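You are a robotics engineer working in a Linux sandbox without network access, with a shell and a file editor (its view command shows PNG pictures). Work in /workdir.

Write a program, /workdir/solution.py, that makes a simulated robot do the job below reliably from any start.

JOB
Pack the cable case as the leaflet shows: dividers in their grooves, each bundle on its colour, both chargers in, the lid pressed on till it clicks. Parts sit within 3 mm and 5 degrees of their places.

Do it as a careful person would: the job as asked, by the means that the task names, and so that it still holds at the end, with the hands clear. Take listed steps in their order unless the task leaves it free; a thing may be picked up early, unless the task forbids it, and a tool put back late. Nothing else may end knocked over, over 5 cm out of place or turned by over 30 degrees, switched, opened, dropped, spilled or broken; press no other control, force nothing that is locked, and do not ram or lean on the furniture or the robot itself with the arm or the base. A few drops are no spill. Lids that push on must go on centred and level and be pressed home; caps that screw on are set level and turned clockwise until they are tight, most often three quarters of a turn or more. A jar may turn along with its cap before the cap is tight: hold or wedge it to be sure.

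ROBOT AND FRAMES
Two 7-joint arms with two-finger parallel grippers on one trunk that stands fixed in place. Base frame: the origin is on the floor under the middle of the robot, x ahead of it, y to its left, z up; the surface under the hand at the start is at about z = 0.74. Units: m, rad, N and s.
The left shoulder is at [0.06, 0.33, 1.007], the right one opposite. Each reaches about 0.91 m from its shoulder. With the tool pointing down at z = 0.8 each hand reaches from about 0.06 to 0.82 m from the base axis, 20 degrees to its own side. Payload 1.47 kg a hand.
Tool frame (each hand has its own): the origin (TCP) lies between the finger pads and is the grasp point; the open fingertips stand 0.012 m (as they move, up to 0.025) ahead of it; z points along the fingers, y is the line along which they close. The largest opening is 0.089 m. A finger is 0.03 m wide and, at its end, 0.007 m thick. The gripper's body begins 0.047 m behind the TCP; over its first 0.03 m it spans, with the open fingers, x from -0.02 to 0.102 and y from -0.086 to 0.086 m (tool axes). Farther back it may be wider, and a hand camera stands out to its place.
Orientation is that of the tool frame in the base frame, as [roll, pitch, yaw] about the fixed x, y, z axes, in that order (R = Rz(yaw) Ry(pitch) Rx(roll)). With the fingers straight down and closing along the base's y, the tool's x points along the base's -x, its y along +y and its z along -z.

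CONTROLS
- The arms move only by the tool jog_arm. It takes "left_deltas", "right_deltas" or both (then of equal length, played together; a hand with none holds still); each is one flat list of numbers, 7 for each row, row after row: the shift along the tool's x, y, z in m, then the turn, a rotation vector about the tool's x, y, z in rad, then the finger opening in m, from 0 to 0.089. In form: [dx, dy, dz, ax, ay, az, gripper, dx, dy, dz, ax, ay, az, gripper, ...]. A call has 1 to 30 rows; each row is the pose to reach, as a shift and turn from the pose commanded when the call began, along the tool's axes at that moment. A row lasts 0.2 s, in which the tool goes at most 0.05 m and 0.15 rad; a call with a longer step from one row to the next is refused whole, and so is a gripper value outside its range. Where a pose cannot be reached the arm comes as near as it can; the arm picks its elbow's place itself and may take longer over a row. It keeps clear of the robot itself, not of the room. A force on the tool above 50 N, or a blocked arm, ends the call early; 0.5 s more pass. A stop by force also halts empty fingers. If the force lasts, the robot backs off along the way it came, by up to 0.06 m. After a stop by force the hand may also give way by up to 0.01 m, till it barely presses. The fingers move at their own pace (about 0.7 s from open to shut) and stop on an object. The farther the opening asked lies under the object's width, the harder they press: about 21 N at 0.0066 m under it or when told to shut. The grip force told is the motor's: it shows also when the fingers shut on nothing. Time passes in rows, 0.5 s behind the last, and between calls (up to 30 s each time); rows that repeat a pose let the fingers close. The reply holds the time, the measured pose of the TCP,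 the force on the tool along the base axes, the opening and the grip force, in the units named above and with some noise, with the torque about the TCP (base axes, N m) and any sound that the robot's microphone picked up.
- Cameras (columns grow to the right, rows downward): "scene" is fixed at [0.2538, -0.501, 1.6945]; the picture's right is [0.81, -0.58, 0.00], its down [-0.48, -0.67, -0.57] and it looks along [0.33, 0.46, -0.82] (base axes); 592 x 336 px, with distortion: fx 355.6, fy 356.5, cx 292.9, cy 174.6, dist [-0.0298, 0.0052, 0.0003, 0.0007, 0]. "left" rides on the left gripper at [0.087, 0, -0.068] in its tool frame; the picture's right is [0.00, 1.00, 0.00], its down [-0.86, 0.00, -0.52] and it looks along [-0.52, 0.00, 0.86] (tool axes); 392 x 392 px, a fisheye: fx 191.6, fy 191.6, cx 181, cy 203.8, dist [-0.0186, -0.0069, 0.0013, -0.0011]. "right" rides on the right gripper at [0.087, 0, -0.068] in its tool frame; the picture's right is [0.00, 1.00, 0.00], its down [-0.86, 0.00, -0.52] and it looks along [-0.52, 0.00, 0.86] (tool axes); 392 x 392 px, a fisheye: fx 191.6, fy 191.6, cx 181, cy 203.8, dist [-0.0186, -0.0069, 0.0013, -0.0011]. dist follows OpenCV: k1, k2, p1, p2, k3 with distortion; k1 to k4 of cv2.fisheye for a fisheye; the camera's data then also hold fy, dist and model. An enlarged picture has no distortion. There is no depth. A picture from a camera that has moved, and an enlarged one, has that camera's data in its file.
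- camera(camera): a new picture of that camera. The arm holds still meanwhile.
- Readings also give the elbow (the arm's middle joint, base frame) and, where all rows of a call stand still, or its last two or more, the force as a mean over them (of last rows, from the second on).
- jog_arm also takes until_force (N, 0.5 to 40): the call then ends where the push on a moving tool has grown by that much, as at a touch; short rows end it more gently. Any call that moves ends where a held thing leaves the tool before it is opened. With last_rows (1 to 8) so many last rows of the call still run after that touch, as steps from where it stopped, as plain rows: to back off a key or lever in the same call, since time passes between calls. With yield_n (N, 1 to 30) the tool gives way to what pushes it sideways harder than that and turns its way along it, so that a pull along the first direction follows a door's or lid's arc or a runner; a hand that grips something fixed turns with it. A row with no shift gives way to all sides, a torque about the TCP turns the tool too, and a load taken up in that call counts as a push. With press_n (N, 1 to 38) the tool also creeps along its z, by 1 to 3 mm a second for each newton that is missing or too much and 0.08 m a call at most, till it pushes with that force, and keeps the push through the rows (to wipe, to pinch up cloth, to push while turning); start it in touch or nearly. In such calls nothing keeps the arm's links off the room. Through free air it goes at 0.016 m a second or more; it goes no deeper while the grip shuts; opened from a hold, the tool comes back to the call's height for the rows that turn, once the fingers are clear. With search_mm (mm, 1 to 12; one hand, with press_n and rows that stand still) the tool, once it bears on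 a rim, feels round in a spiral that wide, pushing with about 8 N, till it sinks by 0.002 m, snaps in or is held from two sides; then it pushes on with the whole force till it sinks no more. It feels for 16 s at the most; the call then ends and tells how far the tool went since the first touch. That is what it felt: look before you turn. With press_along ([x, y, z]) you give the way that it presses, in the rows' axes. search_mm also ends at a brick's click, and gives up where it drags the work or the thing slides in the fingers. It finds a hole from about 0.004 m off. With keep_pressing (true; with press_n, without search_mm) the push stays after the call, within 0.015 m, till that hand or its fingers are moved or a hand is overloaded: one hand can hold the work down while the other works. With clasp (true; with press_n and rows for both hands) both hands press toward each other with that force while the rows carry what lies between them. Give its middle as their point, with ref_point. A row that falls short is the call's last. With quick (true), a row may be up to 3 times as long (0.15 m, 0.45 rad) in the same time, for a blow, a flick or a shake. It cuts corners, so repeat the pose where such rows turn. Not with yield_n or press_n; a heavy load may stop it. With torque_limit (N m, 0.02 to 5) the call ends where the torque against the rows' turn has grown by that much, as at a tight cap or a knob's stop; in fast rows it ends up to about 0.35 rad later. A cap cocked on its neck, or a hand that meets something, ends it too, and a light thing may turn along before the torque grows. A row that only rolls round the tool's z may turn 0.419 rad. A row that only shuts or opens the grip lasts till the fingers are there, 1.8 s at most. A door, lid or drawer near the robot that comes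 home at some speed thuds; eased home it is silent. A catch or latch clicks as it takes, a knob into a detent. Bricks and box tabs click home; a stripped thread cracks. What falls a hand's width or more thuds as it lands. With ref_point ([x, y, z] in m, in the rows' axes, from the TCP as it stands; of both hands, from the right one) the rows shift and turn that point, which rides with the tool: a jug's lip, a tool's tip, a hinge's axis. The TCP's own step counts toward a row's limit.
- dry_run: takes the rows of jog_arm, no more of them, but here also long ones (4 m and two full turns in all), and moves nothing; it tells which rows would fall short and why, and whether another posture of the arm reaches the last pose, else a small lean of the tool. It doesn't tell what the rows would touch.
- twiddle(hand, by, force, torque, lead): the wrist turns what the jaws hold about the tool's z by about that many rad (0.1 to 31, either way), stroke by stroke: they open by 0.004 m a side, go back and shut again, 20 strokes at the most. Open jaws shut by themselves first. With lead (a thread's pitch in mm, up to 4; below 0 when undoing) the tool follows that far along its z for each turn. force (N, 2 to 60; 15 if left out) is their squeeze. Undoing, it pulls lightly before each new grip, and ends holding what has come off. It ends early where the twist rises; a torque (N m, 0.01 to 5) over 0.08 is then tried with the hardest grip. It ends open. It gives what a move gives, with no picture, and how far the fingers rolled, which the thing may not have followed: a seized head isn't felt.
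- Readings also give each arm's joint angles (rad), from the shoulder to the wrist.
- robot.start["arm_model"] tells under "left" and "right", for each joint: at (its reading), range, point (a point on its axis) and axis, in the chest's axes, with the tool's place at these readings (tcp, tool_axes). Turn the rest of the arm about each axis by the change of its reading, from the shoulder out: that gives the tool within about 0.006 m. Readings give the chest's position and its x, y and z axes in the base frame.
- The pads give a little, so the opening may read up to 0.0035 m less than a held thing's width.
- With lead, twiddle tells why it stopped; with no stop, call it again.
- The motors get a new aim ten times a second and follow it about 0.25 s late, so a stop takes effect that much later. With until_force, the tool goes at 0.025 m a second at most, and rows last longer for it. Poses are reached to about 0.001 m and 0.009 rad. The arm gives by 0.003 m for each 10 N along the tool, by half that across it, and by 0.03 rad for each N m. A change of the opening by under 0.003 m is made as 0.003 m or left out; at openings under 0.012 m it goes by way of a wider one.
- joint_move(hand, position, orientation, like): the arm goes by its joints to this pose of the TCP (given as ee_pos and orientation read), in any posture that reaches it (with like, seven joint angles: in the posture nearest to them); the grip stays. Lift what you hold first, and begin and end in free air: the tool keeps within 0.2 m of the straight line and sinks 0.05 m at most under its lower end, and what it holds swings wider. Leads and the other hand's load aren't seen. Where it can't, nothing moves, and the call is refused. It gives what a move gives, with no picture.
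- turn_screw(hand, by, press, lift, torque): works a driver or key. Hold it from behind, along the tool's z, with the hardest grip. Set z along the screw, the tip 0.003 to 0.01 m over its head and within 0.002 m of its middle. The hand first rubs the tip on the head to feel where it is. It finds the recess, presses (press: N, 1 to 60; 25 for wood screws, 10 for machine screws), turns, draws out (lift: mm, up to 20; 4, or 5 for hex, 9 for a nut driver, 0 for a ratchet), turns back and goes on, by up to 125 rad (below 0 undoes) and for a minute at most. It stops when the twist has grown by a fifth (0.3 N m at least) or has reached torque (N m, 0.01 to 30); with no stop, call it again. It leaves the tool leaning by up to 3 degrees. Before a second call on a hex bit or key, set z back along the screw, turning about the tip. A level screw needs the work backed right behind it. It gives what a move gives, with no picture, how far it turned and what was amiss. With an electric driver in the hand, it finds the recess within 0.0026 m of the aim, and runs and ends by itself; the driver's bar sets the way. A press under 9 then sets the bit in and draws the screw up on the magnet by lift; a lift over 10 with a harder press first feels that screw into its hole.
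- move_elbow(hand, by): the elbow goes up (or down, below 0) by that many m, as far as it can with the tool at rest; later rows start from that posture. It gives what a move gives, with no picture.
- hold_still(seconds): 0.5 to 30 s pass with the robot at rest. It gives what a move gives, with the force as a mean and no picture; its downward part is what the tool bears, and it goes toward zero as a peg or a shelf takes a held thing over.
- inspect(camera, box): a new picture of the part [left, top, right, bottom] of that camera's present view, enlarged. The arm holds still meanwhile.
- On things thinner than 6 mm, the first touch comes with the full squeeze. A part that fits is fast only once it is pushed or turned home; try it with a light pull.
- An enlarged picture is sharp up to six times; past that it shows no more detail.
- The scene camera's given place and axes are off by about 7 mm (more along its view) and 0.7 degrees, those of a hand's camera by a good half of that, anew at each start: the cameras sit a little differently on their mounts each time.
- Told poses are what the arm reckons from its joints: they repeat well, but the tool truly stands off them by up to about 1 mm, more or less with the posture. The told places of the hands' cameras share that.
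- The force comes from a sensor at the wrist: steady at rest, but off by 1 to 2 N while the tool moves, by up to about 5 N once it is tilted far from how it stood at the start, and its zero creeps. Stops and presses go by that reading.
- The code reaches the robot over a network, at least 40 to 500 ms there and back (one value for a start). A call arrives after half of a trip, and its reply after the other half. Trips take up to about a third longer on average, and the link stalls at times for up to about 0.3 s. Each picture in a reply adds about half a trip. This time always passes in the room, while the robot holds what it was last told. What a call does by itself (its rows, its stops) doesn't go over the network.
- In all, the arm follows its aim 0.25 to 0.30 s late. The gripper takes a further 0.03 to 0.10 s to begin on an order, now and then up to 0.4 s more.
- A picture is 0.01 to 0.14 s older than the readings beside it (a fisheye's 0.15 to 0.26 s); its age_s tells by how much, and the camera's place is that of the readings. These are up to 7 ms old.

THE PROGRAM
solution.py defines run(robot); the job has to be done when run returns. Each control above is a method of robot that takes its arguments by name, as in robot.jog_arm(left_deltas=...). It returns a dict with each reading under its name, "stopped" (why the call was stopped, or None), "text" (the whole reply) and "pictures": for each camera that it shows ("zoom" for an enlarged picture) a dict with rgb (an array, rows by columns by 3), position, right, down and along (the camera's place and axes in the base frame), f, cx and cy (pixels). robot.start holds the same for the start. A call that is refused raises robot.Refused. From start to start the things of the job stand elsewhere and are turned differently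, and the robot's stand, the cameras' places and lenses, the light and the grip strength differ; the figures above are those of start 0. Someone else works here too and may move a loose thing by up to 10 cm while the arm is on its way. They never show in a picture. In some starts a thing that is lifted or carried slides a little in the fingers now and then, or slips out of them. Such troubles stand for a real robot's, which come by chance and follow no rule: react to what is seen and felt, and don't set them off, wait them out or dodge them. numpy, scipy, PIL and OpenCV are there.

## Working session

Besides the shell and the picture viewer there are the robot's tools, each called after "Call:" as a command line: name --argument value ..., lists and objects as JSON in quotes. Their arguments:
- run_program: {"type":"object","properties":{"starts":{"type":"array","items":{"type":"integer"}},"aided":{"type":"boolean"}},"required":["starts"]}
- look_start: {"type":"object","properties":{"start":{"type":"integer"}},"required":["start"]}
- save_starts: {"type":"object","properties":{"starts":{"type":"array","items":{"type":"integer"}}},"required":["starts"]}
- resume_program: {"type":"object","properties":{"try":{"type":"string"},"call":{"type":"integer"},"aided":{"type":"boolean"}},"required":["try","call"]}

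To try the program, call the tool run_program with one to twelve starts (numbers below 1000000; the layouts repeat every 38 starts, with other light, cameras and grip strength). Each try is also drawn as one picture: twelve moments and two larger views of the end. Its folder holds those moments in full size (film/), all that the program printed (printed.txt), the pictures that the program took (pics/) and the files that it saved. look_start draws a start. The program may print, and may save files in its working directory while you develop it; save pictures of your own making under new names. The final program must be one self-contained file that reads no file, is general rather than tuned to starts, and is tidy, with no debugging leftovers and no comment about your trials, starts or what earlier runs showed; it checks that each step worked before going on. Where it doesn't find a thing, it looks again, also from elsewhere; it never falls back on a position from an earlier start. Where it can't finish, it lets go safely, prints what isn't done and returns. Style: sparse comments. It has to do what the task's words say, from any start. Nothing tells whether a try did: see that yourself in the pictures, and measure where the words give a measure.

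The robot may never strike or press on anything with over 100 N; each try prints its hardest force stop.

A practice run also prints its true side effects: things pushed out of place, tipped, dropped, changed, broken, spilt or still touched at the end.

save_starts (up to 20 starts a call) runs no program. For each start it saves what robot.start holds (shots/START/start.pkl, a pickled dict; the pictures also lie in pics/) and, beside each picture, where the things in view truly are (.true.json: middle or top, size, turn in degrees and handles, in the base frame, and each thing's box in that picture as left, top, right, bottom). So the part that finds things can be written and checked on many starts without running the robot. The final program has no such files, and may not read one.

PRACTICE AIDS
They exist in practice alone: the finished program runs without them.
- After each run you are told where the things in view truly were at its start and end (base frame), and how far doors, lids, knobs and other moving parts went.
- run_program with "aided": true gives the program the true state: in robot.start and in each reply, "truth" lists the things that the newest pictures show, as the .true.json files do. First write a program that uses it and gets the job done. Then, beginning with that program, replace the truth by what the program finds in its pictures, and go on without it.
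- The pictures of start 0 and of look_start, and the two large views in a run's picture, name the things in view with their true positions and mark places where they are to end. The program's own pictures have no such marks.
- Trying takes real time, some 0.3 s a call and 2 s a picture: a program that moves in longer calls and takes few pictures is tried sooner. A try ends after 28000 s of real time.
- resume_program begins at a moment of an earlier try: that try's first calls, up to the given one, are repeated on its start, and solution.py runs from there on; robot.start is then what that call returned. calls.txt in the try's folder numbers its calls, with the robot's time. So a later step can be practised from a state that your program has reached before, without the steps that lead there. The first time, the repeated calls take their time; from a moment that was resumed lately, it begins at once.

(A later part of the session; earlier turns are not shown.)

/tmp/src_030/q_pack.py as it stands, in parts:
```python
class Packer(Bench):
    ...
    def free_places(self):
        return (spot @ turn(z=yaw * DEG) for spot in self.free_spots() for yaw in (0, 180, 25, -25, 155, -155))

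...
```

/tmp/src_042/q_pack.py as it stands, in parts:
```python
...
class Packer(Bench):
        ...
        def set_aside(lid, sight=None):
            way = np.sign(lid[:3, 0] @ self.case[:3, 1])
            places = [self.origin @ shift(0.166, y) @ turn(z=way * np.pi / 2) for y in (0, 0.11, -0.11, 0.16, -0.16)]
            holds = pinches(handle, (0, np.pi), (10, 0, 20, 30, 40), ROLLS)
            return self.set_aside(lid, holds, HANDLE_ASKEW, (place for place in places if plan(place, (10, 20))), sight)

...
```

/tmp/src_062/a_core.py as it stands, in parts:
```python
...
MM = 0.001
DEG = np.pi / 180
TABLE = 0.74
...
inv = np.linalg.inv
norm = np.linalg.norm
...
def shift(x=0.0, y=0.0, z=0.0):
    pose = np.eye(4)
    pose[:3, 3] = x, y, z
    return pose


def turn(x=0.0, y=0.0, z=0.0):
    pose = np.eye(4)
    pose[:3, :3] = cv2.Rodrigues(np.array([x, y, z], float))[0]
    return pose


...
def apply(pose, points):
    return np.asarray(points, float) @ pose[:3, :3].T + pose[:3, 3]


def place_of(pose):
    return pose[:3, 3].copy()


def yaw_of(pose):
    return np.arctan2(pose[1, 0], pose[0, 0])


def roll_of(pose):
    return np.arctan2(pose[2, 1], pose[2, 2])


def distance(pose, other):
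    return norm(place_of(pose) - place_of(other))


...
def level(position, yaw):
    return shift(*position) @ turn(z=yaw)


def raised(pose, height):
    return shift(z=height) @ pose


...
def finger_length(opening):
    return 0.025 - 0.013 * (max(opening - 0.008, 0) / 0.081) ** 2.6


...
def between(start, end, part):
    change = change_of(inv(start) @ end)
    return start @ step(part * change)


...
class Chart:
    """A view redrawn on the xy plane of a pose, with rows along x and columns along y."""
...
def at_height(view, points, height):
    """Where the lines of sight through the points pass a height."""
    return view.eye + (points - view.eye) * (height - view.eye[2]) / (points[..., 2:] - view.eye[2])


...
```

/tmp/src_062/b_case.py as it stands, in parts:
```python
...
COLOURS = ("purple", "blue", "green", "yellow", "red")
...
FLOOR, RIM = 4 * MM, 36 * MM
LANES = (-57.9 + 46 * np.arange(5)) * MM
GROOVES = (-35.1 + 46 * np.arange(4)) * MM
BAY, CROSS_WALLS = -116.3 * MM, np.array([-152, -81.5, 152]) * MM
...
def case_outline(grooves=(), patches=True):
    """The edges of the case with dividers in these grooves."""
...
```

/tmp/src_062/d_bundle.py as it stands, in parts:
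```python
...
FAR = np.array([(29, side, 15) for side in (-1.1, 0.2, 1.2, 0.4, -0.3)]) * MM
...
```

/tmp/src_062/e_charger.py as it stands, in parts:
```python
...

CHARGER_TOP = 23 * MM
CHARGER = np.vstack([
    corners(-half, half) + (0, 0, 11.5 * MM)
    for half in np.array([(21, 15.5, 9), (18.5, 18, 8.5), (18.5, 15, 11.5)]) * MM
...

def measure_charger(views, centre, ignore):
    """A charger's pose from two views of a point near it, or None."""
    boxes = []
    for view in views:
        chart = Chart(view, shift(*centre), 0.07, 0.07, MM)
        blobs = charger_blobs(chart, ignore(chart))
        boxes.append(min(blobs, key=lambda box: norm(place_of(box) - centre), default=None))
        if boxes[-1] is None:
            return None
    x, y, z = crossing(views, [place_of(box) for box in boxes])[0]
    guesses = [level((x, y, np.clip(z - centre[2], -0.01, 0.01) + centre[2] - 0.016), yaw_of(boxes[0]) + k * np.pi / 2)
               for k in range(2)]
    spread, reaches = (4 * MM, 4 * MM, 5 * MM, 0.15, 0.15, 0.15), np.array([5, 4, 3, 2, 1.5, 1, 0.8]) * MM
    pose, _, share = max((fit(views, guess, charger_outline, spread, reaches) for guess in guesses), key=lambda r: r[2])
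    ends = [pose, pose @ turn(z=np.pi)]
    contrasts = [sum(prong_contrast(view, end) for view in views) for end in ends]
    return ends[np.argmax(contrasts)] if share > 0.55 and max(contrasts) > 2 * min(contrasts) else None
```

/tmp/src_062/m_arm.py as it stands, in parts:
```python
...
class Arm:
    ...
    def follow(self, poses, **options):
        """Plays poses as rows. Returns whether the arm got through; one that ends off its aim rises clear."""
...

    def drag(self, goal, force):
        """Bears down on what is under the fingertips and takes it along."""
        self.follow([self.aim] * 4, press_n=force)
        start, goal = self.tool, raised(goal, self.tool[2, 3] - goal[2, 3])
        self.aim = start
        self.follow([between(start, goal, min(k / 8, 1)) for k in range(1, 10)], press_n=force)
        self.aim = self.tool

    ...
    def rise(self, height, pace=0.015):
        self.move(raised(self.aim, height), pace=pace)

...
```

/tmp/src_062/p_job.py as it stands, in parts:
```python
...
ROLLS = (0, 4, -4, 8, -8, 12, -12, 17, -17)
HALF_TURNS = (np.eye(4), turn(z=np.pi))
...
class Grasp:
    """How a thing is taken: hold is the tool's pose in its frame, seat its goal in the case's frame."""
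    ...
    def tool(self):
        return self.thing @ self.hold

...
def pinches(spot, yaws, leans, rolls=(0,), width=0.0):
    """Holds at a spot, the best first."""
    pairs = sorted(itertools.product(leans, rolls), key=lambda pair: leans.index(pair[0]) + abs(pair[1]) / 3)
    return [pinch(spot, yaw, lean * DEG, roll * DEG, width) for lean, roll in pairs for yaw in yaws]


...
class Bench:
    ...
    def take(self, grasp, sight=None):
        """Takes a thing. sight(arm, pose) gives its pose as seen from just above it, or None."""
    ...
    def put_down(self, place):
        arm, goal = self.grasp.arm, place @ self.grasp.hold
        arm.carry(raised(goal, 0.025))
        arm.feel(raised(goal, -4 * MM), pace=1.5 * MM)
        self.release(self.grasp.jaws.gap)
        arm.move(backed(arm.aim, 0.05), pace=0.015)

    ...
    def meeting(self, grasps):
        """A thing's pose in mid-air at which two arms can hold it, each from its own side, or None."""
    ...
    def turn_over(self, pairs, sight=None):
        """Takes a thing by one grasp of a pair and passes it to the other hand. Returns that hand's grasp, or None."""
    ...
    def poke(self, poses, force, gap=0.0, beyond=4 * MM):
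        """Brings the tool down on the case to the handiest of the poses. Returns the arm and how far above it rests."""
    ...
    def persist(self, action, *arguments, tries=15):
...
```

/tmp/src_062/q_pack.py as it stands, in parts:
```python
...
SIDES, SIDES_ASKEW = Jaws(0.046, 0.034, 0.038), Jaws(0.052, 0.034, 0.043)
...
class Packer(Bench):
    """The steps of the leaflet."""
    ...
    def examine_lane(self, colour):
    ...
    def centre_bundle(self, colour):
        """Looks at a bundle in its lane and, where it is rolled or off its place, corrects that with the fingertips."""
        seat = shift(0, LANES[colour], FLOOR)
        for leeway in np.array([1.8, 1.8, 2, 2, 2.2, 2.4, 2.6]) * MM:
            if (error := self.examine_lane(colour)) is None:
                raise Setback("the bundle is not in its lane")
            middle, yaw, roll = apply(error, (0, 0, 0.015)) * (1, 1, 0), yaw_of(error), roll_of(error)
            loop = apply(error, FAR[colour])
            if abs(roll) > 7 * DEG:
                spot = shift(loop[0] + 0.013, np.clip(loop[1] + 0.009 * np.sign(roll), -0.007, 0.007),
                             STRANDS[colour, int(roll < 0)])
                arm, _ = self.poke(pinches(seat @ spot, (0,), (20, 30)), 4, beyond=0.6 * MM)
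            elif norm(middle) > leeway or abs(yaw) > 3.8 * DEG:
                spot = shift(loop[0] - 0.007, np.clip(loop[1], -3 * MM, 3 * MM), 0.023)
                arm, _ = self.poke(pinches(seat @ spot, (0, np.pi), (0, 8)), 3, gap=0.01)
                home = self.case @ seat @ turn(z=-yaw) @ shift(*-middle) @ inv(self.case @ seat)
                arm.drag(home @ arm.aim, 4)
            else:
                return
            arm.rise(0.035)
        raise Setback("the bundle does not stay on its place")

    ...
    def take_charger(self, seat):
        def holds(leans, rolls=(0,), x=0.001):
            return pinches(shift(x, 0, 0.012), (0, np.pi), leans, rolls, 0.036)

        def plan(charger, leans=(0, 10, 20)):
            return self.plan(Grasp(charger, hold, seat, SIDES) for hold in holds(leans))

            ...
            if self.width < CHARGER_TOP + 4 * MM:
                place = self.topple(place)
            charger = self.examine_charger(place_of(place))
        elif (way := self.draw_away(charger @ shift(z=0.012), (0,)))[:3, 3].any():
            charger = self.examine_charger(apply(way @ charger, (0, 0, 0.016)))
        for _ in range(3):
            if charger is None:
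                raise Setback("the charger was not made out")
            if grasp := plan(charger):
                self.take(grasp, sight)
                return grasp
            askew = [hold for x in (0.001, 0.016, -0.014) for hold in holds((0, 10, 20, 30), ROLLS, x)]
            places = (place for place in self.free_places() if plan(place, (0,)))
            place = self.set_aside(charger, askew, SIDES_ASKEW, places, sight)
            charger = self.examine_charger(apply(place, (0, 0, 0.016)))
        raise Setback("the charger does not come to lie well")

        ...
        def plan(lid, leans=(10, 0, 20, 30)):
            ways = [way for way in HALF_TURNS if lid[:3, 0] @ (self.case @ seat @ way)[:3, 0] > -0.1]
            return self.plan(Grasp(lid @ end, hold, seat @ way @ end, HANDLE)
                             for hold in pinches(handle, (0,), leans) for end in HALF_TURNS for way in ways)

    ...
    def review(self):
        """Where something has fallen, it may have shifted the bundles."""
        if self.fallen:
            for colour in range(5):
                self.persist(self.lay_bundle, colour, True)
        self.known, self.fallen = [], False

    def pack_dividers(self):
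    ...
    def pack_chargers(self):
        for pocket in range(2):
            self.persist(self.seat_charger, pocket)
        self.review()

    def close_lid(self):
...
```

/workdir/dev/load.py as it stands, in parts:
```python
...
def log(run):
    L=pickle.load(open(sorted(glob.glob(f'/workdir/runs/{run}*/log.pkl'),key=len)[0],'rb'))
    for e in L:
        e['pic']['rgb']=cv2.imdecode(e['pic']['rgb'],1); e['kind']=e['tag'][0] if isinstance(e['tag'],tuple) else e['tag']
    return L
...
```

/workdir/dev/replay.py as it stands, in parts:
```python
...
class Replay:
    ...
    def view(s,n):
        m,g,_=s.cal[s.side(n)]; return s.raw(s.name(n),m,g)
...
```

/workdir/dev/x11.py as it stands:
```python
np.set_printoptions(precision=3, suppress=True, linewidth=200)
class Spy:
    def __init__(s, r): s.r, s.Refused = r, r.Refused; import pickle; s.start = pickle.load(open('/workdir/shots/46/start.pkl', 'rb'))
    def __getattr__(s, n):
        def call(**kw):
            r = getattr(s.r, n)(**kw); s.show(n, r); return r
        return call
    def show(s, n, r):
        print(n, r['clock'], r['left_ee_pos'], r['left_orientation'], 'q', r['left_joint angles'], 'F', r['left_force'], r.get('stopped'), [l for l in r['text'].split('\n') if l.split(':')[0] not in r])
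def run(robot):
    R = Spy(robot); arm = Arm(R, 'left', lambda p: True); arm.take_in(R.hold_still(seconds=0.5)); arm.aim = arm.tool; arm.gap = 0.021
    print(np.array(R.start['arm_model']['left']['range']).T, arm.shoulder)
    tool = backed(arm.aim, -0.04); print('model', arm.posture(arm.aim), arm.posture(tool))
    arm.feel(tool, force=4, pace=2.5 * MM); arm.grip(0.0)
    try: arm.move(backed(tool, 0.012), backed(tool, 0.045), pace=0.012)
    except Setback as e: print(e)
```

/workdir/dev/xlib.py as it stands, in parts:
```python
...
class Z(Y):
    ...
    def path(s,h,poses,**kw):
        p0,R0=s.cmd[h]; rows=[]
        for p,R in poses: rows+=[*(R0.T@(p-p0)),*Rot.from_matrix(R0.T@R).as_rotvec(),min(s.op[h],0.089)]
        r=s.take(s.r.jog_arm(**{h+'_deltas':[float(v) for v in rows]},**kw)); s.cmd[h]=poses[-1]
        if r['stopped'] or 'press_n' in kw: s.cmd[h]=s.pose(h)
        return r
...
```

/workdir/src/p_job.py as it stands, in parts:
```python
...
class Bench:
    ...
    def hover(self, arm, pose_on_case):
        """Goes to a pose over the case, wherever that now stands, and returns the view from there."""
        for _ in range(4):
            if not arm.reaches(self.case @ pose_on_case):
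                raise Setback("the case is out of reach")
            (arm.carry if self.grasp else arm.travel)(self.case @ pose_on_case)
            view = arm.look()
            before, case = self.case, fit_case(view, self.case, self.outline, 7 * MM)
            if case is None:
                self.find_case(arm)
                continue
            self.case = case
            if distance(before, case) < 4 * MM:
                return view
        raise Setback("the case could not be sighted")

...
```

View /tmp/a.png

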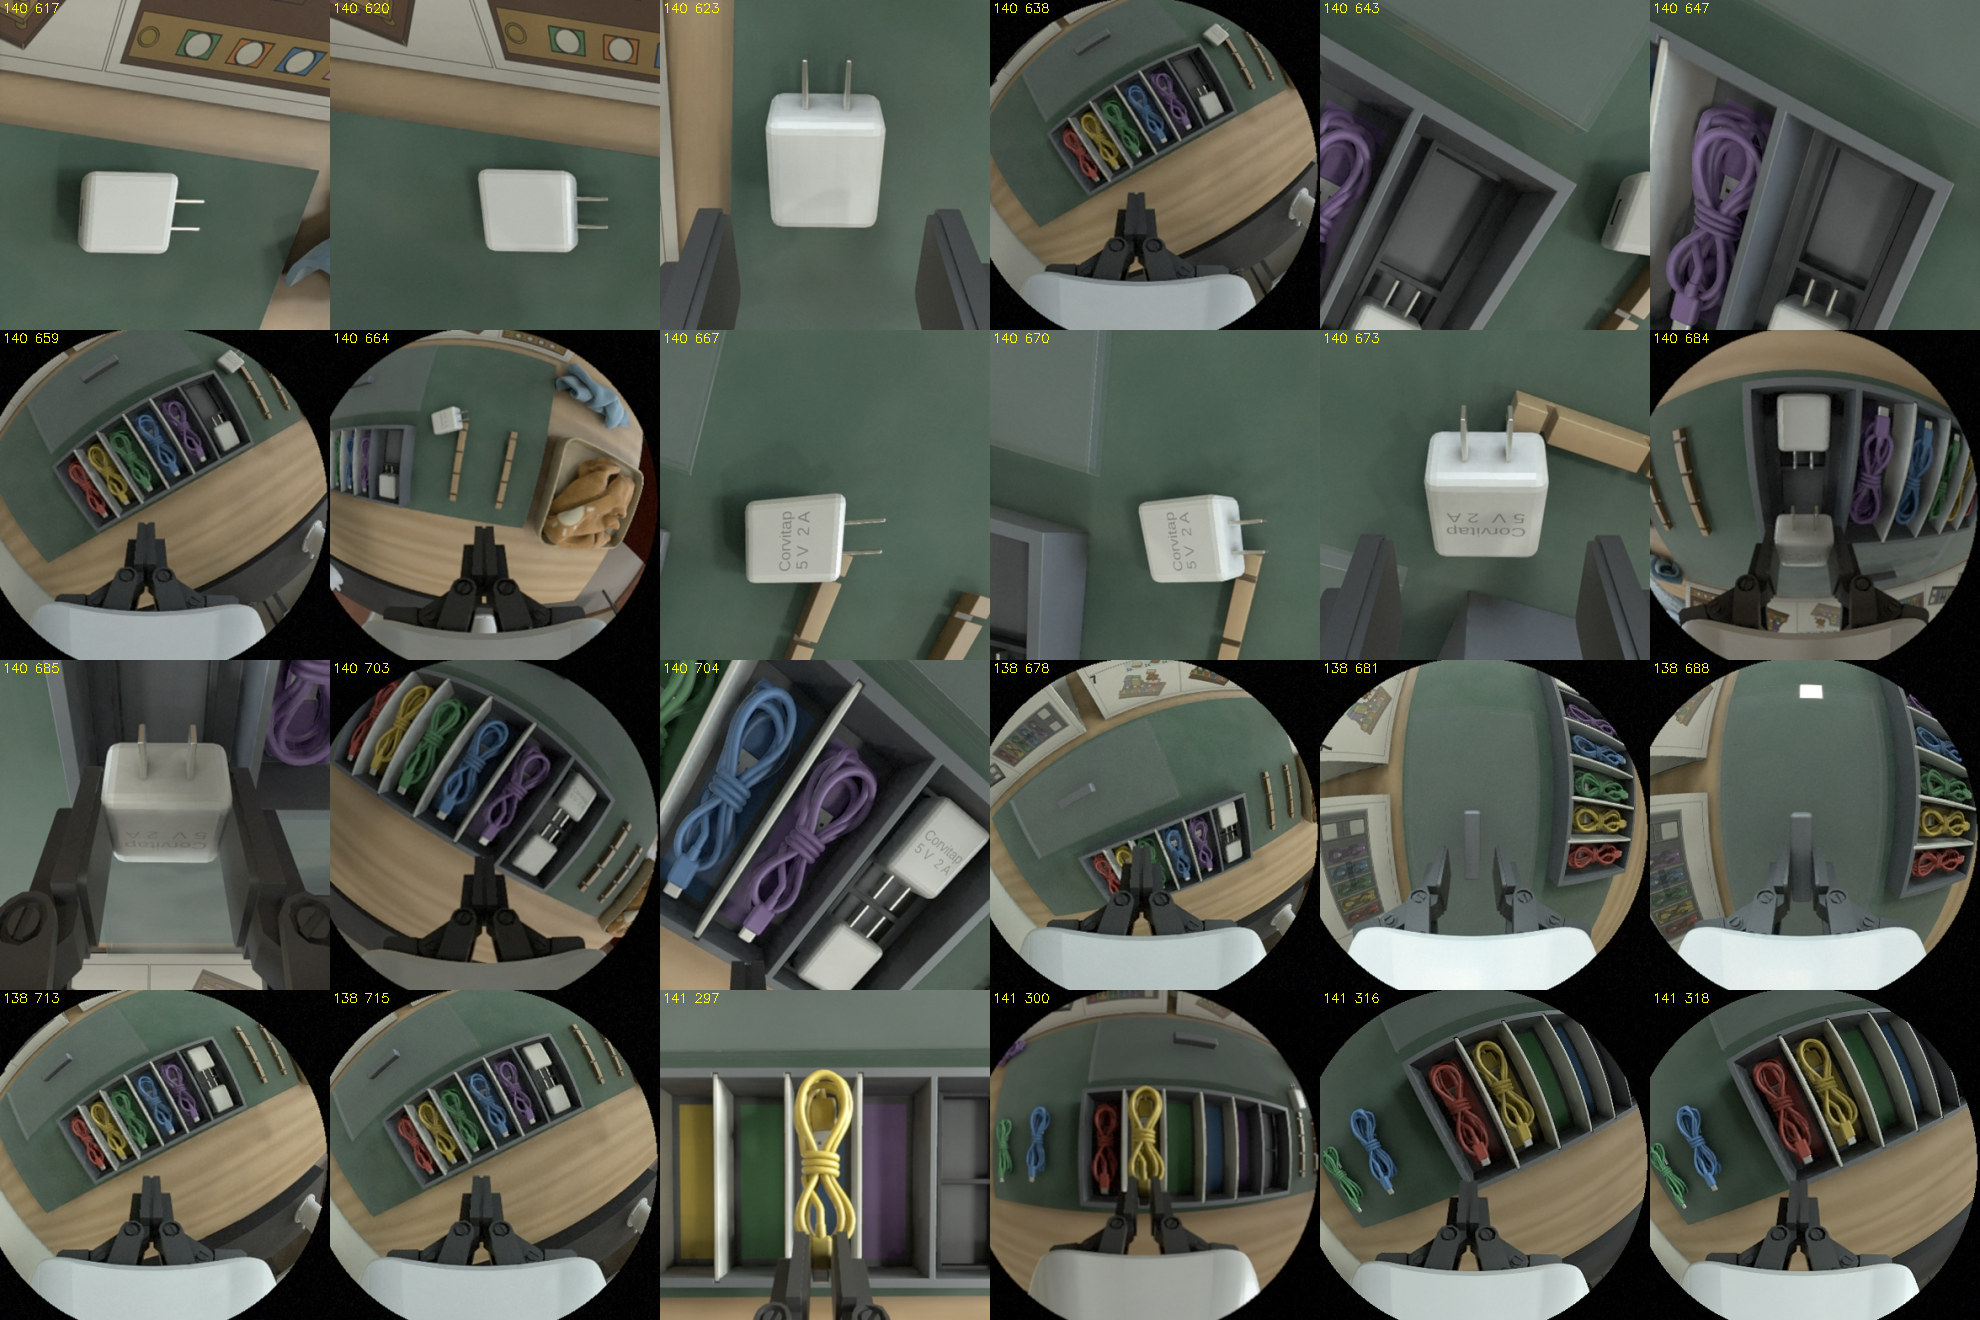

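```bash
cd /workdir; cat >> dev/replay.py <<'EOF'
def call_of(R,n):
    cams=[int(l.split()[0]) for l in open(R.d+'/calls.txt') if l.split()[-1] in('camera','inspect')]
    return cams[[int(x[:3]) for x in R.names if not x.startswith('000')].index(n)]
def state(R,n,path='/workdir/dev/state.py'):
    case=R.case(n); o=R.cal['right'][2]
    with open(path,'w') as f:
        f.write(f"CAL = {({h:[np.array(a).tolist() for a in R.cal[h]] for h in R.cal})!r}\nCASE = {case.tolist()!r}\n")
        f.write('''def restore(job, R):
    for a in job.arms:
        m, g, p = map(np.array, CAL[a.side]); a.mount, a.gains, a.height = m, g, p[2, 3]
    job.origin, job.case = np.array(CAL['right'][2]), np.array(CASE)
    job.outline, job.cross_walls = case_outline(range(4), patches=False), np.r_[CROSS_WALLS, GROOVES]
class Recorder(Recorder): pass
_init = Recorder.__mro__[1].__init__
def _start(s, robot):
    _init(s, robot); st = dict(robot.start); pics = dict(st.get('pictures', {}))
    for h in ('left', 'right'):
        r = robot.camera(camera=h); pics[h] = r['pictures'][h]; st.update({k: v for k, v in r.items() if k != 'pictures'})
    s.start = s.last = {**st, 'pictures': pics}
Recorder.__mro__[1].__init__ = _start
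''')
EOF
python3 - <<'EOF'
exec(open('/workdir/dev/replay.py').read())
R=Replay('063_start138'); print(call_of(R,370)); state(R,367)
R=Replay('063_start140'); print(call_of(R,664)); state(R,659,'/workdir/dev/state140.py')
R=Replay('063_start137'); print(call_of(R,472)); state(R,469,'/workdir/dev/state137.py')
EOF
ls dev; grep -l "arm_model" dev/*.py
python3 - <<'EOF'
def sub(f,a,b):
    s=open(f).read(); assert s.count(a)==1,(f,a,s.count(a)); open(f,'w').write(s.replace(a,b))
sub('/workdir/src/m_arm.py','''    def drag(self, goal, force):
        """Bears down on what is under the fingertips and takes it along."""
        self.follow([self.aim] * 4, press_n=force)
        start, goal = self.tool, raised(goal, self.tool[2, 3] - goal[2, 3])
        self.aim = start
        self.follow([between(start, goal, min(k / 8, 1)) for k in range(1, 10)], press_n=force)
''','''    def drag(self, goal, force, shuffle=np.zeros(3)):
        """Bears down on what is under the fingertips and takes it along, shuffling it to and fro on the way."""
        self.follow([self.aim] * 4, press_n=force)
        start, goal = self.tool, raised(goal, self.tool[2, 3] - goal[2, 3])
        self.aim = start
        swings = (0.5, 1, 1, 0.5, 0, -0.5, -1, -1, -0.5, 0, 0.5, 1, 1, 0.5, 0, -0.4, -0.4, 0, 0, 0)
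        self.follow([shift(*swing * shuffle) @ between(start, goal, min((k + 1) / 8, 1))
                     for k, swing in enumerate(swings if shuffle.any() else [0] * 9)], press_n=force)
''')
EOF
cat > dev/x20.py <<'EOF'
def true_error(R, colour):
    T = R.last['truth']; c = [t for t in T if t['name'] == 'cable case']
    if not c: return None
    c = c[0]; yaw = (c['yaw'] + 180) % 180 - 90; C = level((*c['centre'][:2], 0.748), np.radians(yaw))
    t = min([t for t in T if t['name'] == 'cable bundle'], key=lambda t: norm(apply(inv(C), t['centre'])[:2] - (0, LANES[colour])))
    return ((apply(inv(C), t['centre'])[:2] - (0, LANES[colour])) / MM).round(1), t['yaw'] - yaw, t['tilt']
def MAIN(job, R):
    restore(job, R)
    for colour, trials in ((2, [(0, 3, 4), (3.5, 3, 4), (0, 0, 4), (0, 3, 4), (-3.5, 3, 4), (0, 0, 4), (0, 3, 4), (3.5, 3, 2.5), (0, 3, 2.5)]),
                           (3, [(-3.5, 3, 4), (0, 3, 4), (3.5, 3, 4), (0, 3, 4), (-3.5, 3, 4), (0, 0, 4), (0, 3, 4)])):
        seat = shift(0, LANES[colour], FLOOR)
        for y, amp, force in trials + [(None, 0, 0)]:
            error = job.examine_lane(colour)
            if error is None: print('none'); break
            middle, yaw, roll = apply(error, (0, 0, 0.015)) * (1, 1, 0), yaw_of(error), roll_of(error)
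            print(COLOURS[colour], 'seen', (middle[:2] / MM).round(1), '%.1f %.1f' % (yaw / DEG, roll / DEG), 'true', true_error(R, colour), '-> to', y, amp, force)
            if y is None: break
            loop = apply(error, FAR[colour])
            spot = shift(loop[0] - 0.007, np.clip(loop[1], -3 * MM, 3 * MM), 0.023)
            arm, h = job.poke(pinches(seat @ spot, (0, np.pi), (0, 8)), 3, gap=0.01)
            home = job.case @ seat @ shift(y=y * MM) @ turn(z=-yaw) @ shift(*-middle) @ inv(job.case @ seat)
            arm.drag(home @ arm.aim, force, amp * MM * job.case[:3, 0])
            arm.rise(0.035)
EOF
./build.sh dev/rec.py dev/run.py dev/state.py dev/x20.py
```

```text
324
606
423
c1.py
e1.py
e10.py
e11.py
e2.py
e3.py
e4.py
e5.py
e6.py
e7.py
e8.py
e9.py
geo.pkl
geo.py
kin.py
leaf.py
load.py
mont.py
rec.py
replay.py
resume.py
run.py
state.py
state137.py
state140.py
t_case.py
tr.sh
util.py
x1.py
x10.py
x11.py
x12.py
x13.py
x14.py
x15.py
x2.py
x3.py
x4.py
x5.py
x6.py
x7.py
x8.py
x9.py
xlib.py
dev/kin.py
dev/x11.py
2162 solution.py
```

```bash
cd /workdir; cut -c1-220 dev/resume.py; grep -n "arm_model" dev/x11.py | cut -c1-200
```

```text
def resumed(robot, run, call, k):
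    """Job state for a resumed try."""
    import os
    base = pickle.load(open(f'/workdir/shots/{k}/start.pkl', 'rb')); L = [e for e in pickle.load(open(f'/workdir/runs/{run}/log.pkl', 'rb')) if e['n'] <= call + 1 and 'case' in e]
    global W
    W = R = Watch(robot); R.trace = open('trace.txt', 'w'); now = robot.start; R.start = base
    job = Packer(R); R.attach(job); R.n = call
    now = robot.hold_still(seconds=0.5)
    for a in job.arms:
        e = [e for e in L if e['side'] == a.side][-1]; a.mount, a.height = e['mount'], e['height']
        a.take_in(now); a.aim = a.tool; a.gap = 0.0 if a.squeeze > 5 else a.opening
    job.case = L[-1]['case']; job.origin = [e for e in L if 'calibrate' not in e['stack']][0]['case']
    return job, R
def run(robot):
    job, R = resumed(robot, *RESUME)
    try: MAIN(job, R)
    except Setback as e: print('GAVE UP', e)
    finally:
        R.dump(); R.trace.close(); print(verdict(R.r.camera(camera='scene')['truth']))
12:    print(np.array(R.start['arm_model']['left']['range']).T, arm.shoulder)
```

Call:
resume_program --try "063_start138" --call 324 --aided true

```text
start 138: the program ran to its end; ended at 1002 s after 259 calls; force stops 0; side effects: none; picture: runs/064_start138/film.png
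truly, at the start (base frame, m): case divider middle [0.56, -0.24, 0.766], turned -90.0 degrees; case divider middle [0.596, -0.24, 0.766], turned -90.0 degrees; case divider middle [0.632, -0.24, 0.766], turned -90.0 degrees; case divider middle [0.668, -0.24, 0.766], turned -90.0 degrees; cable bundle middle [0.745, 0.309, 0.761], turned -168.0 degrees; cable bundle middle [0.755, 0.39, 0.761], turned -2.0 degrees; cable bundle middle [0.583, 0.417, 0.757], turned 82.0 degrees; cable bundle middle [0.562, 0.315, 0.761], turned 1.0 degrees; cable bundle middle [0.766, 0.252, 0.761], turned 0.0 degrees; travel charger middle [0.783, -0.214, 0.759], turned -157.0 degrees; travel charger middle [0.713, -0.217, 0.759], turned 7.0 degrees; case lid middle [0.768, 0.04, 0.762], turned -90.0 degrees; cable case middle [0.595, 0.04, 0.766], turned -90.0 degrees; green work board middle [0.678, 0.04, 0.75], turned -90.0 degrees; orange t-shirt middle [0.587, -0.485, 0.767], its own corners (two of the hem, then the upper outer ends) [[0.578, -0.524, 0.746], [0.596, -0.538, 0.745], [0.678, -0.492, 0.746], [0.508, -0.581, 0.745]], the middle of its top edge [0.538, -0.481, 0.745], 25% lying open
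truly, at the end (base frame, m): case divider middle [0.593, 0.152, 0.767], turned -180.0 degrees; case divider middle [0.594, 0.106, 0.767], turned -180.0 degrees; case divider middle [0.594, 0.061, 0.767], turned -180.0 degrees; case divider middle [0.595, 0.015, 0.767], turned -180.0 degrees; cable bundle middle [0.594, 0.176, 0.765], turned -1.0 degrees; cable bundle middle [0.592, 0.127, 0.765], turned 0.0 degrees; cable bundle middle [0.595, 0.084, 0.765], turned 3.0 degrees; cable bundle middle [0.562, 0.315, 0.761], turned 1.0 degrees; cable bundle middle [0.766, 0.252, 0.761], turned 0.0 degrees; travel charger middle [0.783, -0.214, 0.759], turned -157.0 degrees; travel charger middle [0.713, -0.217, 0.759], turned 7.0 degrees; case lid middle [0.768, 0.04, 0.762], turned -90.0 degrees; cable case middle [0.594, 0.049, 0.766], turned -90.0 degrees; green work board middle [0.678, 0.04, 0.75], turned -90.0 degrees; orange t-shirt middle [0.587, -0.485, 0.767], its own corners (two of the hem, then the upper outer ends) [[0.578, -0.524, 0.746], [0.596, -0.538, 0.745], [0.678, -0.492, 0.746], [0.508, -0.581, 0.745]], the middle of its top edge [0.538, -0.481, 0.745], 25% lying open; laundry basket middle [0.6, -0.492, 0.76], turned -90.0 degrees
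green seen [0.8 3.2] -0.1 0.0 true (array([0. , 3.9]), -1.0, 0) -> to 0 3 4
green seen [ 1.  -0.8] -0.7 0.7 true (array([ 0. , -1.1]), -1.0, 0) -> to 3.5 3 4
green seen [1.2 0.5] 0.5 0.7 true (array([ 0. , -0.1]), 0.0, 0) -> to 0 0 4
green seen [-0.4  0.3] 0.9 1.4 true (array([-2. , -0.1]), 1.0, 0) -> to 0 3 4
green seen [ 0.6 -0.4] 1.0 0.7 true (array([ 0. , -1.1]), 1.0, 0) -> to -3.5 3 4
green seen [-1.  -3.1] 1.2 1.4 true (array([-2. , -3.1]), 1.0, 0) -> to 0 0 4
green seen [-0.3 -0.5] 1.2 1.4 true (array([-1. , -0.1]), 1.0, 0) -> to 0 3 4
green seen [-0.6 -0.6] 1.9 0.7 true (array([-2. , -0.1]), 1.0, 0) -> to 3.5 3 2.5
green seen [ 1.2 -0.2] 2.3 0.0 true (array([ 1. , -0.1]), 3.0, 0) -> to 0 3 2.5
green seen [1.1 0.1] 2.2 1.4 true (array([ 1. , -0.1]), 3.0, 0) -> to None 0 0
yellow seen [-0.8 -0.6] 1.0 -1.4 true (array([-1. , -0.1]), 1.0, 0) -> to -3.5 3 4
yellow seen [-1.3 -4.7] -0.1 2.1 true (array([-2. , -5.1]), 0.0, 0) -> to 0 3 4
yellow seen [-2.3 -1.3] 0.2 -0.7 true (array([-4. , -1.1]), 0.0, 0) -> to 3.5 3 4
yellow seen [-0.6 -0.1] -1.1 -1.4 true (array([-3. , -0.1]), -1.0, 0) -> to 0 3 4
yellow seen [-1.  -0.8] -0.8 0.7 true (array([-2. , -1.1]), -1.0, 0) -> to -3.5 3 4
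yellow seen [-0.6 -4.6] -0.4 3.6 true (array([-1. , -5.1]), 0.0, 0) -> to 0 0 4
yellow seen [-0.5 -2. ] -0.2 1.4 true (array([-1. , -2.1]), 0.0, 0) -> to 0 3 4
yellow seen [-0.8 -2.2] 0.4 0.7 true (array([-2. , -2.1]), 0.0, 0) -> to None 0 0
probes 
7: bun(-2,-2,0,0,t0)
```

```bash
cd /workdir; grep -E "drag|poke" runs/064_start138/trace.txt | grep -E "'drag'|'feel'" | sed -E "s/\[('[a-z_A-Z]+', )*'([a-z_]+)', '([a-z_]+)'\]/\2/; s/ el.*g[0-9.]+//" | grep -v "^[0-9]* t[0-9.]* poke" | cut -c1-110; python3 - <<'EOF'
exec(open('/workdir/dev/load.py').read())
L=log('064')
print([ (e['n'],(place_of(e['case'])[:2]/MM).round(1).tolist()) for e in L if 'case' in e and e['pic'].get('model')!='fisheye'][::2])
EOF
```

```text
11 t588.7 feel left [19.5 36.7 58.9] F[0.1, 0.4, -1.1]  
12 t591.2 feel left [19.9 36.5 51.7] F[-0.2, 0.3, -0.6] stopped in row 8 (left hand): TOUCH 
13 t592.9 drag left [20.8 36.5 51.6] F[-1.5, -0.2, 3.5]  
14 t597.7 drag left [18.4 34.2 49.3] F[-1.8, 0.9, 4.3]  
26 t614.7 feel left [19.9 34.  59. ] F[0.1, 0.3, -0.9]  
27 t617.5 feel left [19.9 33.8 50.2] F[-0.2, 0.1, -0.4] stopped in row 9 (left hand): TOUCH 
28 t619.1 drag left [21.  33.5 49.8] F[-0.7, 0.6, 3.6]  
29 t623.9 drag left [18.8 37.8 49.3] F[0.3, -1.0, 3.7]  
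41 t641.0 feel left [19.5 36.  58.6] F[-0.2, 0.4, -0.6]  
42 t643.6 feel left [20.5 35.9 49.8] F[-0.3, 0.3, 1.0]  
43 t645.3 drag left [20.7 35.6 49.7] F[-1.3, 0.9, 4.6]  
44 t647.9 drag left [19.6 36.1 49.3] F[0.8, 0.1, 3.6]  
56 t664.9 feel left [18.2 36.  58.5] F[-0.1, 0.5, -0.9]  
57 t667.5 feel left [18.5 35.9 49.7] F[-0.4, 0.5, 1.4]  
58 t669.2 drag left [18.8 35.6 49.5] F[-1.6, 1.0, 4.3]  
59 t674.0 drag left [19.4 35.1 49.1] F[-1.5, 0.8, 5.0]  
71 t691.2 feel left [19.  35.3 58.6] F[-0.2, 0.6, -0.8]  
72 t694.0 feel left [19.3 34.7 49.9] F[-0.1, 0.0, -0.8] stopped in row 9 (left hand): TOUCH 
73 t695.7 drag left [20.9 34.6 49.9] F[-1.4, 0.0, 4.1]  
74 t700.5 drag left [18.8 32.3 49.4] F[-0.7, 0.6, 4.5]  
86 t717.6 feel left [17.4 32.8 58.3] F[-0.2, 0.3, -0.7]  
87 t720.2 feel left [17.9 32.2 49.8] F[-0.3, 0.6, 0.5]  
88 t721.9 drag left [18.  32.1 49.6] F[-1.5, 0.9, 3.8]  
89 t724.5 drag left [18.9 35.2 49.2] F[-0.2, -1.0, 3.8]  
101 t741.4 feel left [18.4 35.1 58.6] F[-0.2, 0.5, -0.5]  
102 t744.0 feel left [18.9 34.7 50. ] F[-0.6, 0.6, 2.4]  
103 t745.7 drag left [19.7 34.9 49.6] F[-0.5, 0.9, 4.2]  
104 t750.5 drag left [18.2 35.7 49.1] F[-0.4, 0.4, 3.8]  
116 t767.4 feel left [17.6 35.6 58.7] F[0.0, 0.3, -0.6]  
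117 t770.1 feel left [18.2 34.9 50. ] F[-0.6, 0.9, 1.1]  
118 t771.7 drag left [18.3 34.9 49.9] F[-0.5, 1.0, 2.0]  
119 t776.5 drag left [18.2 39.6 49.4] F[-0.3, -0.2, 2.4]  
133 t795.3 feel left [20.1 36.3 58.4] F[-0.7, 0.4, -0.3]  
134 t798.0 feel left [19.9 36.2 51.4] F[-0.3, 0.5, 0.3] stopped in row 9 (left hand): TOUCH 
135 t799.7 drag left [20.1 36.1 51.3] F[-1.3, 0.8, 3.0]  
136 t804.5 drag left [17.8 35.6 51.2] F[0.0, 0.5, 2.3]  
155 t828.8 feel left [18.3 80.3 58.6] F[-0.3, 0.6, -0.4]  
156 t831.4 feel left [18.1 80.7 50.1] F[-0.5, 0.8, 1.1]  
157 t833.1 drag left [18.5 80.2 50.1] F[-1.5, 1.3, 3.6]  
158 t837.9 drag left [18.4 77.  49.9] F[-0.4, 0.9, 4.3]  
170 t854.7 feel left [17.4 76.9 58.8] F[-0.6, 0.3, -0.7]  
171 t857.2 feel left [17.5 76.9 51.5] F[-0.7, 0.5, -0.3] stopped in row 9 (left hand): TOUCH 
172 t858.9 drag left [18.7 76.3 51.3] F[-1.6, 0.5, 3.7]  
173 t863.7 drag left [18.7 82.4 50. ] F[-2.4, 0.4, 5.4]  
185 t880.5 feel left [16.6 79.4 58.3] F[-1.0, 0.2, -0.6]  
186 t883.2 feel left [16.8 79.  50.4] F[-0.6, -0.1, -0.7] stopped in row 9 (left hand): TOUCH 
187 t884.9 drag left [17.5 79.1 49.9] F[-1.7, 0.2, 3.4]  
188 t889.7 drag left [19.4 83.1 49.7] F[-0.6, 0.1, 4.1]  
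200 t906.5 feel left [17.4 80.1 58.4] F[-1.0, 0.1, -0.7]  
201 t909.6 feel left [18.2 79.7 50.7] F[-1.2, 0.4, -0.4] stopped in row 9 (left hand): TOUCH 
202 t911.2 drag left [18.7 79.1 50.2] F[-2.0, 0.8, 3.4]  
203 t916.1 drag left [19.4 81.  49.7] F[-2.4, 0.6, 4.4]  
215 t933.0 feel left [17.7 79.3 59. ] F[-0.9, 0.4, -0.7]  
216 t936.0 feel left [17.8 79.1 50.3] F[-0.8, 0.7, -0.4] stopped in row 9 (left hand): TOUCH 
217 t937.6 drag left [19.1 78.8 50.1] F[-1.7, 0.6, 3.8]  
218 t942.5 drag left [18.6 77.5 49.5] F[-1.7, 0.7, 3.8]  
230 t959.3 feel left [17.8 77.1 58.6] F[-1.0, 0.0, -0.8]  
231 t961.8 feel left [17.9 76.8 51.7] F[-1.0, 0.3, -0.7] stopped in row 8 (left hand): TOUCH 
232 t963.5 drag left [19.2 76.5 51.4] F[-1.9, 0.7, 3.6]  
233 t966.1 drag left [18.8 81.  49.8] F[-0.6, -0.7, 3.1]  
245 t983.0 feel left [18.1 78.5 58.6] F[-0.8, 0.3, -0.5]  
246 t985.7 feel left [18.3 78.4 50.3] F[-0.8, 0.7, 1.1]  
247 t987.3 drag left [18.7 78.2 50.1] F[-2.3, 0.9, 4.2]  
248 t992.2 drag left [19.1 80.1 49.6] F[-2.1, 0.6, 5.4]  
[(5, [596.4, 43.7]), (20, [596.3, 43.6]), (35, [594.8, 46.3]), (50, [594.8, 46.3]), (65, [594.8, 46.3]), (80, [594.8, 46.2]), (95, [595.3, 46.5]), (110, [595.0, 46.3]), (127, [592.7, 50.0]), (142, [592.8, 49.9]), (149, [592.3, 49.7]), (164, [592.5, 49.4]), (179, [592.9, 49.1]), (194, [592.8, 49.9]), (209, [593.1, 49.8]), (224, [592.7, 49.7]), (239, [593.2, 49.6]), (254, [593.5, 49.9])]
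```

```bash
cd /workdir; cp /tmp/src_062/m_arm.py src/m_arm.py; python3 - <<'EOF'
def sub(f,a,b):
    f='/workdir/src/'+f; s=open(f).read(); assert s.count(a)==1,(f,a,s.count(a)); open(f,'w').write(s.replace(a,b))
sub('q_pack.py','np.array([1.8, 1.8, 2, 2, 2.2, 2.4, 2.6]) * MM','np.array([1.5, 1.5, 1.6, 1.8, 2, 2.2, 2.4, 2.6]) * MM')
sub('q_pack.py','''                home = self.case @ seat @ turn(z=-yaw) @ shift(*-middle) @ inv(self.case @ seat)
                arm.drag(home @ arm.aim, 4)
''','''                # Dragged sideways, a bundle rocks before it slides.
                rocking = 2 * MM * middle[1] * abs(middle[1]) / (middle @ middle + MM**2)
                home = self.case @ seat @ turn(z=-yaw) @ shift(*-middle - (0, rocking, 0)) @ inv(self.case @ seat)
                arm.drag(home @ arm.aim, 4)
''')
sub('q_pack.py','''        """Where something has fallen, it may have shifted the bundles."""
        if self.fallen:
            for colour in range(5):
                self.persist(self.lay_bundle, colour, True)
        self.known, self.fallen = [], False
''','''        """Goes over the bundles again, which a jolt of the case may have shifted."""
        for colour in reversed(range(5)):
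            self.persist(self.lay_bundle, colour, True)
        self.known, self.fallen = [], False
''')
sub('q_pack.py','''        for pocket in range(2):
            self.persist(self.seat_charger, pocket)
        self.review()
''','''        case = self.case
        for pocket in range(2):
            self.persist(self.seat_charger, pocket)
        if self.fallen or distance(case, self.case) > 3 * MM:
            self.review()
''')
sub('q_pack.py','''        def holds(leans, rolls=(0,), x=0.001):
            return pinches(shift(x, 0, 0.012), (0, np.pi), leans, rolls, 0.036)
''','''        def holds(leans, rolls=(0,), x=0.001, z=0.012):
            return pinches(shift(x, 0, z), (0, np.pi), leans, rolls, 0.036)
''')
sub('q_pack.py','''            if grasp := plan(charger):
                self.take(grasp, sight)
                return grasp
            askew = [hold for x in (0.001, 0.016, -0.014) for hold in holds((0, 10, 20, 30), ROLLS, x)]
            places = (place for place in self.free_places() if plan(place, (0,)))
            place = self.set_aside(charger, askew, SIDES_ASKEW, places, sight)
            charger =''','''            upside_down = shows_label(self.views, charger)
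            if not upside_down and (grasp := plan(charger)):
                self.take(grasp, sight)
                return grasp
            places = list(itertools.islice((place for place in self.free_places() if plan(place, (0,))), 6))
            pairs = ((Grasp(charger @ FLIP, FLIP @ giving, inv(self.case) @ spot @ FLIP, SIDES),
                      Grasp(place, taking, inv(self.case) @ place, SIDES))
                     for giving, taking in itertools.product(holds((0,), z=0.0138), repeat=2)
                     for spot in places[:2] for place in places[:2])
            if upside_down and (grasp := self.turn_over(pairs, sight)):
                self.put_down(place := grasp.thing)
            else:
                askew = [hold for x in (0.001, 0.016, -0.014) for hold in holds((0, 10, 20, 30), ROLLS, x)]
                place = self.set_aside(charger, askew, SIDES_ASKEW, places, sight)
            charger =''')
sub('e_charger.py','''CHARGER_TOP = 23 * MM
''','''CHARGER_TOP = 23 * MM
FLIP = shift(z=CHARGER_TOP) @ turn(x=np.pi)
''')
sub('e_charger.py','''def measure_charger(''','''def shows_label(views, pose):
    """Whether a charger's top bears the lettering that belongs underneath."""
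    def lettering(view):
        top = np.log(Chart(view, pose @ shift(z=CHARGER_TOP), 0.013, 0.011, 0.4 * MM).rgb.sum(2) + 30)
        return np.percentile(cv2.morphologyEx(top, cv2.MORPH_BLACKHAT, np.ones((7, 7))), 85)

    return min(map(lettering, views)) > 0.05


def measure_charger(''')
EOF
cat > /tmp/r2.py <<'EOF'
exec(open('/workdir/dev/replay.py').read())
def lettering(view,pose):
    top = np.log(Chart(view, pose @ shift(z=CHARGER_TOP), 0.013, 0.011, 0.4 * MM).rgb.sum(2) + 30)
    return np.percentile(cv2.morphologyEx(top, cv2.MORPH_BLACKHAT, np.ones((7, 7))), 85)
for d in sorted(glob.glob('/workdir/runs/063_start*'))+sorted(glob.glob('/workdir/runs/061_start*')):
    if '129' in d: continue
    R=Replay(os.path.basename(d)); N=[(int(x[:3]),x[4:]) for x in R.names]; out=[]
    for a,b,c in list(zip(N,N[1:],N[2:]))[-(60 if d.endswith('140') or d.endswith('138') else 26):]:
        if a[1]=='right' and b[1]==c[1]=='zoom' and b[0]-a[0]>1:
            vs=[R.view(b[0]),R.view(c[0])]
            pts=[v.eye+v.camera[:3,:3]@np.r_[(np.array(v.rgb.shape[1::-1])/2-v.centre)/v.focal,1] for v in vs]
            centre=at_height(vs[0],pts[0],0.764)
            try: p=measure_charger(vs,centre,lambda ch:~ch.seen)
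            except Exception as e: p=None
            if p is not None: out.append((b[0],[round(float(lettering(v,p)),3) for v in vs]))
    print(d[-3:],out,flush=True)
EOF
time python3 /tmp/r2.py
```

```text
134 [(483, [0.005, 0.005]), (561, [0.005, 0.005])]
135 [(498, [0.011, 0.009]), (537, [0.009, 0.009])]
136 [(425, [0.01, 0.01]), (466, [0.011, 0.01])]
137 [(481, [0.011, 0.011]), (558, [0.011, 0.011])]
138 [(541, [0.014, 0.014]), (619, [0.014, 0.014])]
139 [(497, [0.007, 0.008]), (536, [0.007, 0.007])]
140 [(580, [0.004, 0.005]), (617, [0.005, 0.006]), (667, [0.093, 0.066])]
141 [(510, [0.003, 0.003]), (553, [0.003, 0.003])]
142 [(611, [0.009, 0.009]), (648, [0.008, 0.009])]
143 [(525, [0.004, 0.004]), (562, [0.004, 0.005])]
144 [(533, [0.012, 0.013]), (575, [0.012, 0.013])]
145 [(471, [0.01, 0.011]), (510, [0.01, 0.012])]
122 [(476, [0.01, 0.009]), (516, [0.01, 0.009])]
123 [(445, [0.003, 0.004]), (485, [0.003, 0.003])]
124 [(452, [0.004, 0.005]), (491, [0.005, 0.005])]
125 [(577, [0.004, 0.005]), (615, [0.004, 0.005])]
126 [(443, [0.004, 0.003]), (482, [0.003, 0.003])]
127 [(508, [0.016, 0.016]), (570, [0.016, 0.017])]
128 [(420, [0.005, 0.004]), (463, [0.004, 0.004])]
130 [(583, [0.014, 0.014])]
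131 [(531, [0.005, 0.005]), (571, [0.005, 0.005])]
132 [(427, [0.016, 0.015]), (472, [0.016, 0.016])]
133 [(593, [0.004, 0.004]), (631, [0.004, 0.004])]
real	0m31.921s
user	0m31.040s
sys	0m0.416s
```

```bash
cd /workdir; cat > /tmp/k1.py <<'EOF'
exec(open('/workdir/dev/load.py').read())
class Fake:
    start=pickle.load(open('/workdir/shots/26/start.pkl','rb')); Refused=RuntimeError
for cx,cy in ((0.549,0.04),(0.6,-0.06),(0.55,0.09)):
    job=Packer(Fake()); job.case=job.origin=level((cx,cy,0.748),0)
    seat=shift(0, BAY, FLOOR) @ HALF_TURNS[1] @ shift(-0.0393)
    def holds(leans, rolls=(0,), x=0.001, z=0.012): return pinches(shift(x, 0, z), (0, np.pi), leans, rolls, 0.036)
    def plan(charger, leans=(0, 10, 20)): return job.plan(Grasp(charger, hold, seat, SIDES) for hold in holds(leans))
    free=[job.origin @ shift(-0.15, y, TABLE - 0.748) @ turn(z=np.pi / 2)@turn(z=yaw*DEG) for y in (0,0.06,-0.06) for yaw in (0,180,25,-25,155,-155)]
    places=list(itertools.islice((p for p in free if plan(p,(0,))),6))
    for x,y,yaw in ((0.09,-0.19,-80),(0.15,-0.25,20),(0.05,-0.3,140),(-0.15,0,90)):
        t=time.time(); charger=job.origin@level((x,y,0),yaw*DEG)
        pairs=((Grasp(charger @ FLIP, FLIP @ giving, inv(job.case) @ spot @ FLIP, SIDES), Grasp(place, taking, inv(job.case) @ place, SIDES)) for giving, taking in itertools.product(holds((0,), z=0.0138), repeat=2) for spot in places[:2] for place in places[:2])
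        for pair, arms in itertools.product(pairs, itertools.permutations(job.arms)):
            giving, taking = (replace(g, arm=a) for g, a in zip(pair, arms))
            if all(map(job.suits, arms, pair)) and (m := job.meeting((giving, taking))) is not None:
                A,B=m@giving.hold,m@taking.hold
                print((cx,cy),(x,y,yaw),arms[0].side,'z',A[:3,2],B[:3,2],'x',A[:3,0],B[:3,0],'tip gap %.1f'%(1000*norm(apply(A,(0,0,finger_length(.036)))-apply(B,(0,0,finger_length(.036))))),'%.1fs'%(time.time()-t)); break
        else: print((cx,cy),(x,y,yaw),'none','%.1fs'%(time.time()-t))
EOF
python3 /tmp/k1.py
```

```text
(0.549, 0.04) (0.09, -0.19, -80) right z [ 0.  1. -0.] [ 0. -1.  0.] x [1. 0. 0.] [-1. -0. -0.] tip gap 4.6 0.4s
(0.549, 0.04) (0.15, -0.25, 20) right z [ 0.  1. -0.] [ 0. -1.  0.] x [1. 0. 0.] [-1. -0. -0.] tip gap 4.6 0.4s
(0.549, 0.04) (0.05, -0.3, 140) right z [ 0.  1. -0.] [ 0. -1.  0.] x [1. 0. 0.] [-1. -0. -0.] tip gap 4.6 0.4s
(0.549, 0.04) (-0.15, 0, 90) left z [-0. -1. -0.] [0. 1. 0.] x [-1.  0.  0.] [ 1. -0. -0.] tip gap 4.6 0.7s
(0.6, -0.06) (0.09, -0.19, -80) right z [-0.26  0.97 -0.  ] [ 0.26 -0.97  0.  ] x [0.97 0.26 0.  ] [-0.97 -0.26 -0.  ] tip gap 4.6 0.4s
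(0.6, -0.06) (0.15, -0.25, 20) right z [-0.26  0.97 -0.  ] [ 0.26 -0.97  0.  ] x [0.97 0.26 0.  ] [-0.97 -0.26 -0.  ] tip gap 4.6 0.4s
(0.6, -0.06) (0.05, -0.3, 140) right z [-0.26  0.97 -0.  ] [ 0.26 -0.97  0.  ] x [0.97 0.26 0.  ] [-0.97 -0.26 -0.  ] tip gap 4.6 0.4s
(0.6, -0.06) (-0.15, 0, 90) left z [-0. -1. -0.] [0. 1. 0.] x [-1.  0.  0.] [ 1. -0. -0.] tip gap 4.6 0.7s
(0.55, 0.09) (0.09, -0.19, -80) right z [ 0.  1. -0.] [ 0. -1.  0.] x [1. 0. 0.] [-1. -0. -0.] tip gap 4.6 0.4s
(0.55, 0.09) (0.15, -0.25, 20) right z [ 0.  1. -0.] [ 0. -1.  0.] x [1. 0. 0.] [-1. -0. -0.] tip gap 4.6 0.4s
(0.55, 0.09) (0.05, -0.3, 140) right z [ 0.  1. -0.] [ 0. -1.  0.] x [1. 0. 0.] [-1. -0. -0.] tip gap 4.6 0.4s
(0.55, 0.09) (-0.15, 0, 90) left z [-0. -1. -0.] [0. 1. 0.] x [-1.  0.  0.] [ 1. -0. -0.] tip gap 4.6 0.7s
```

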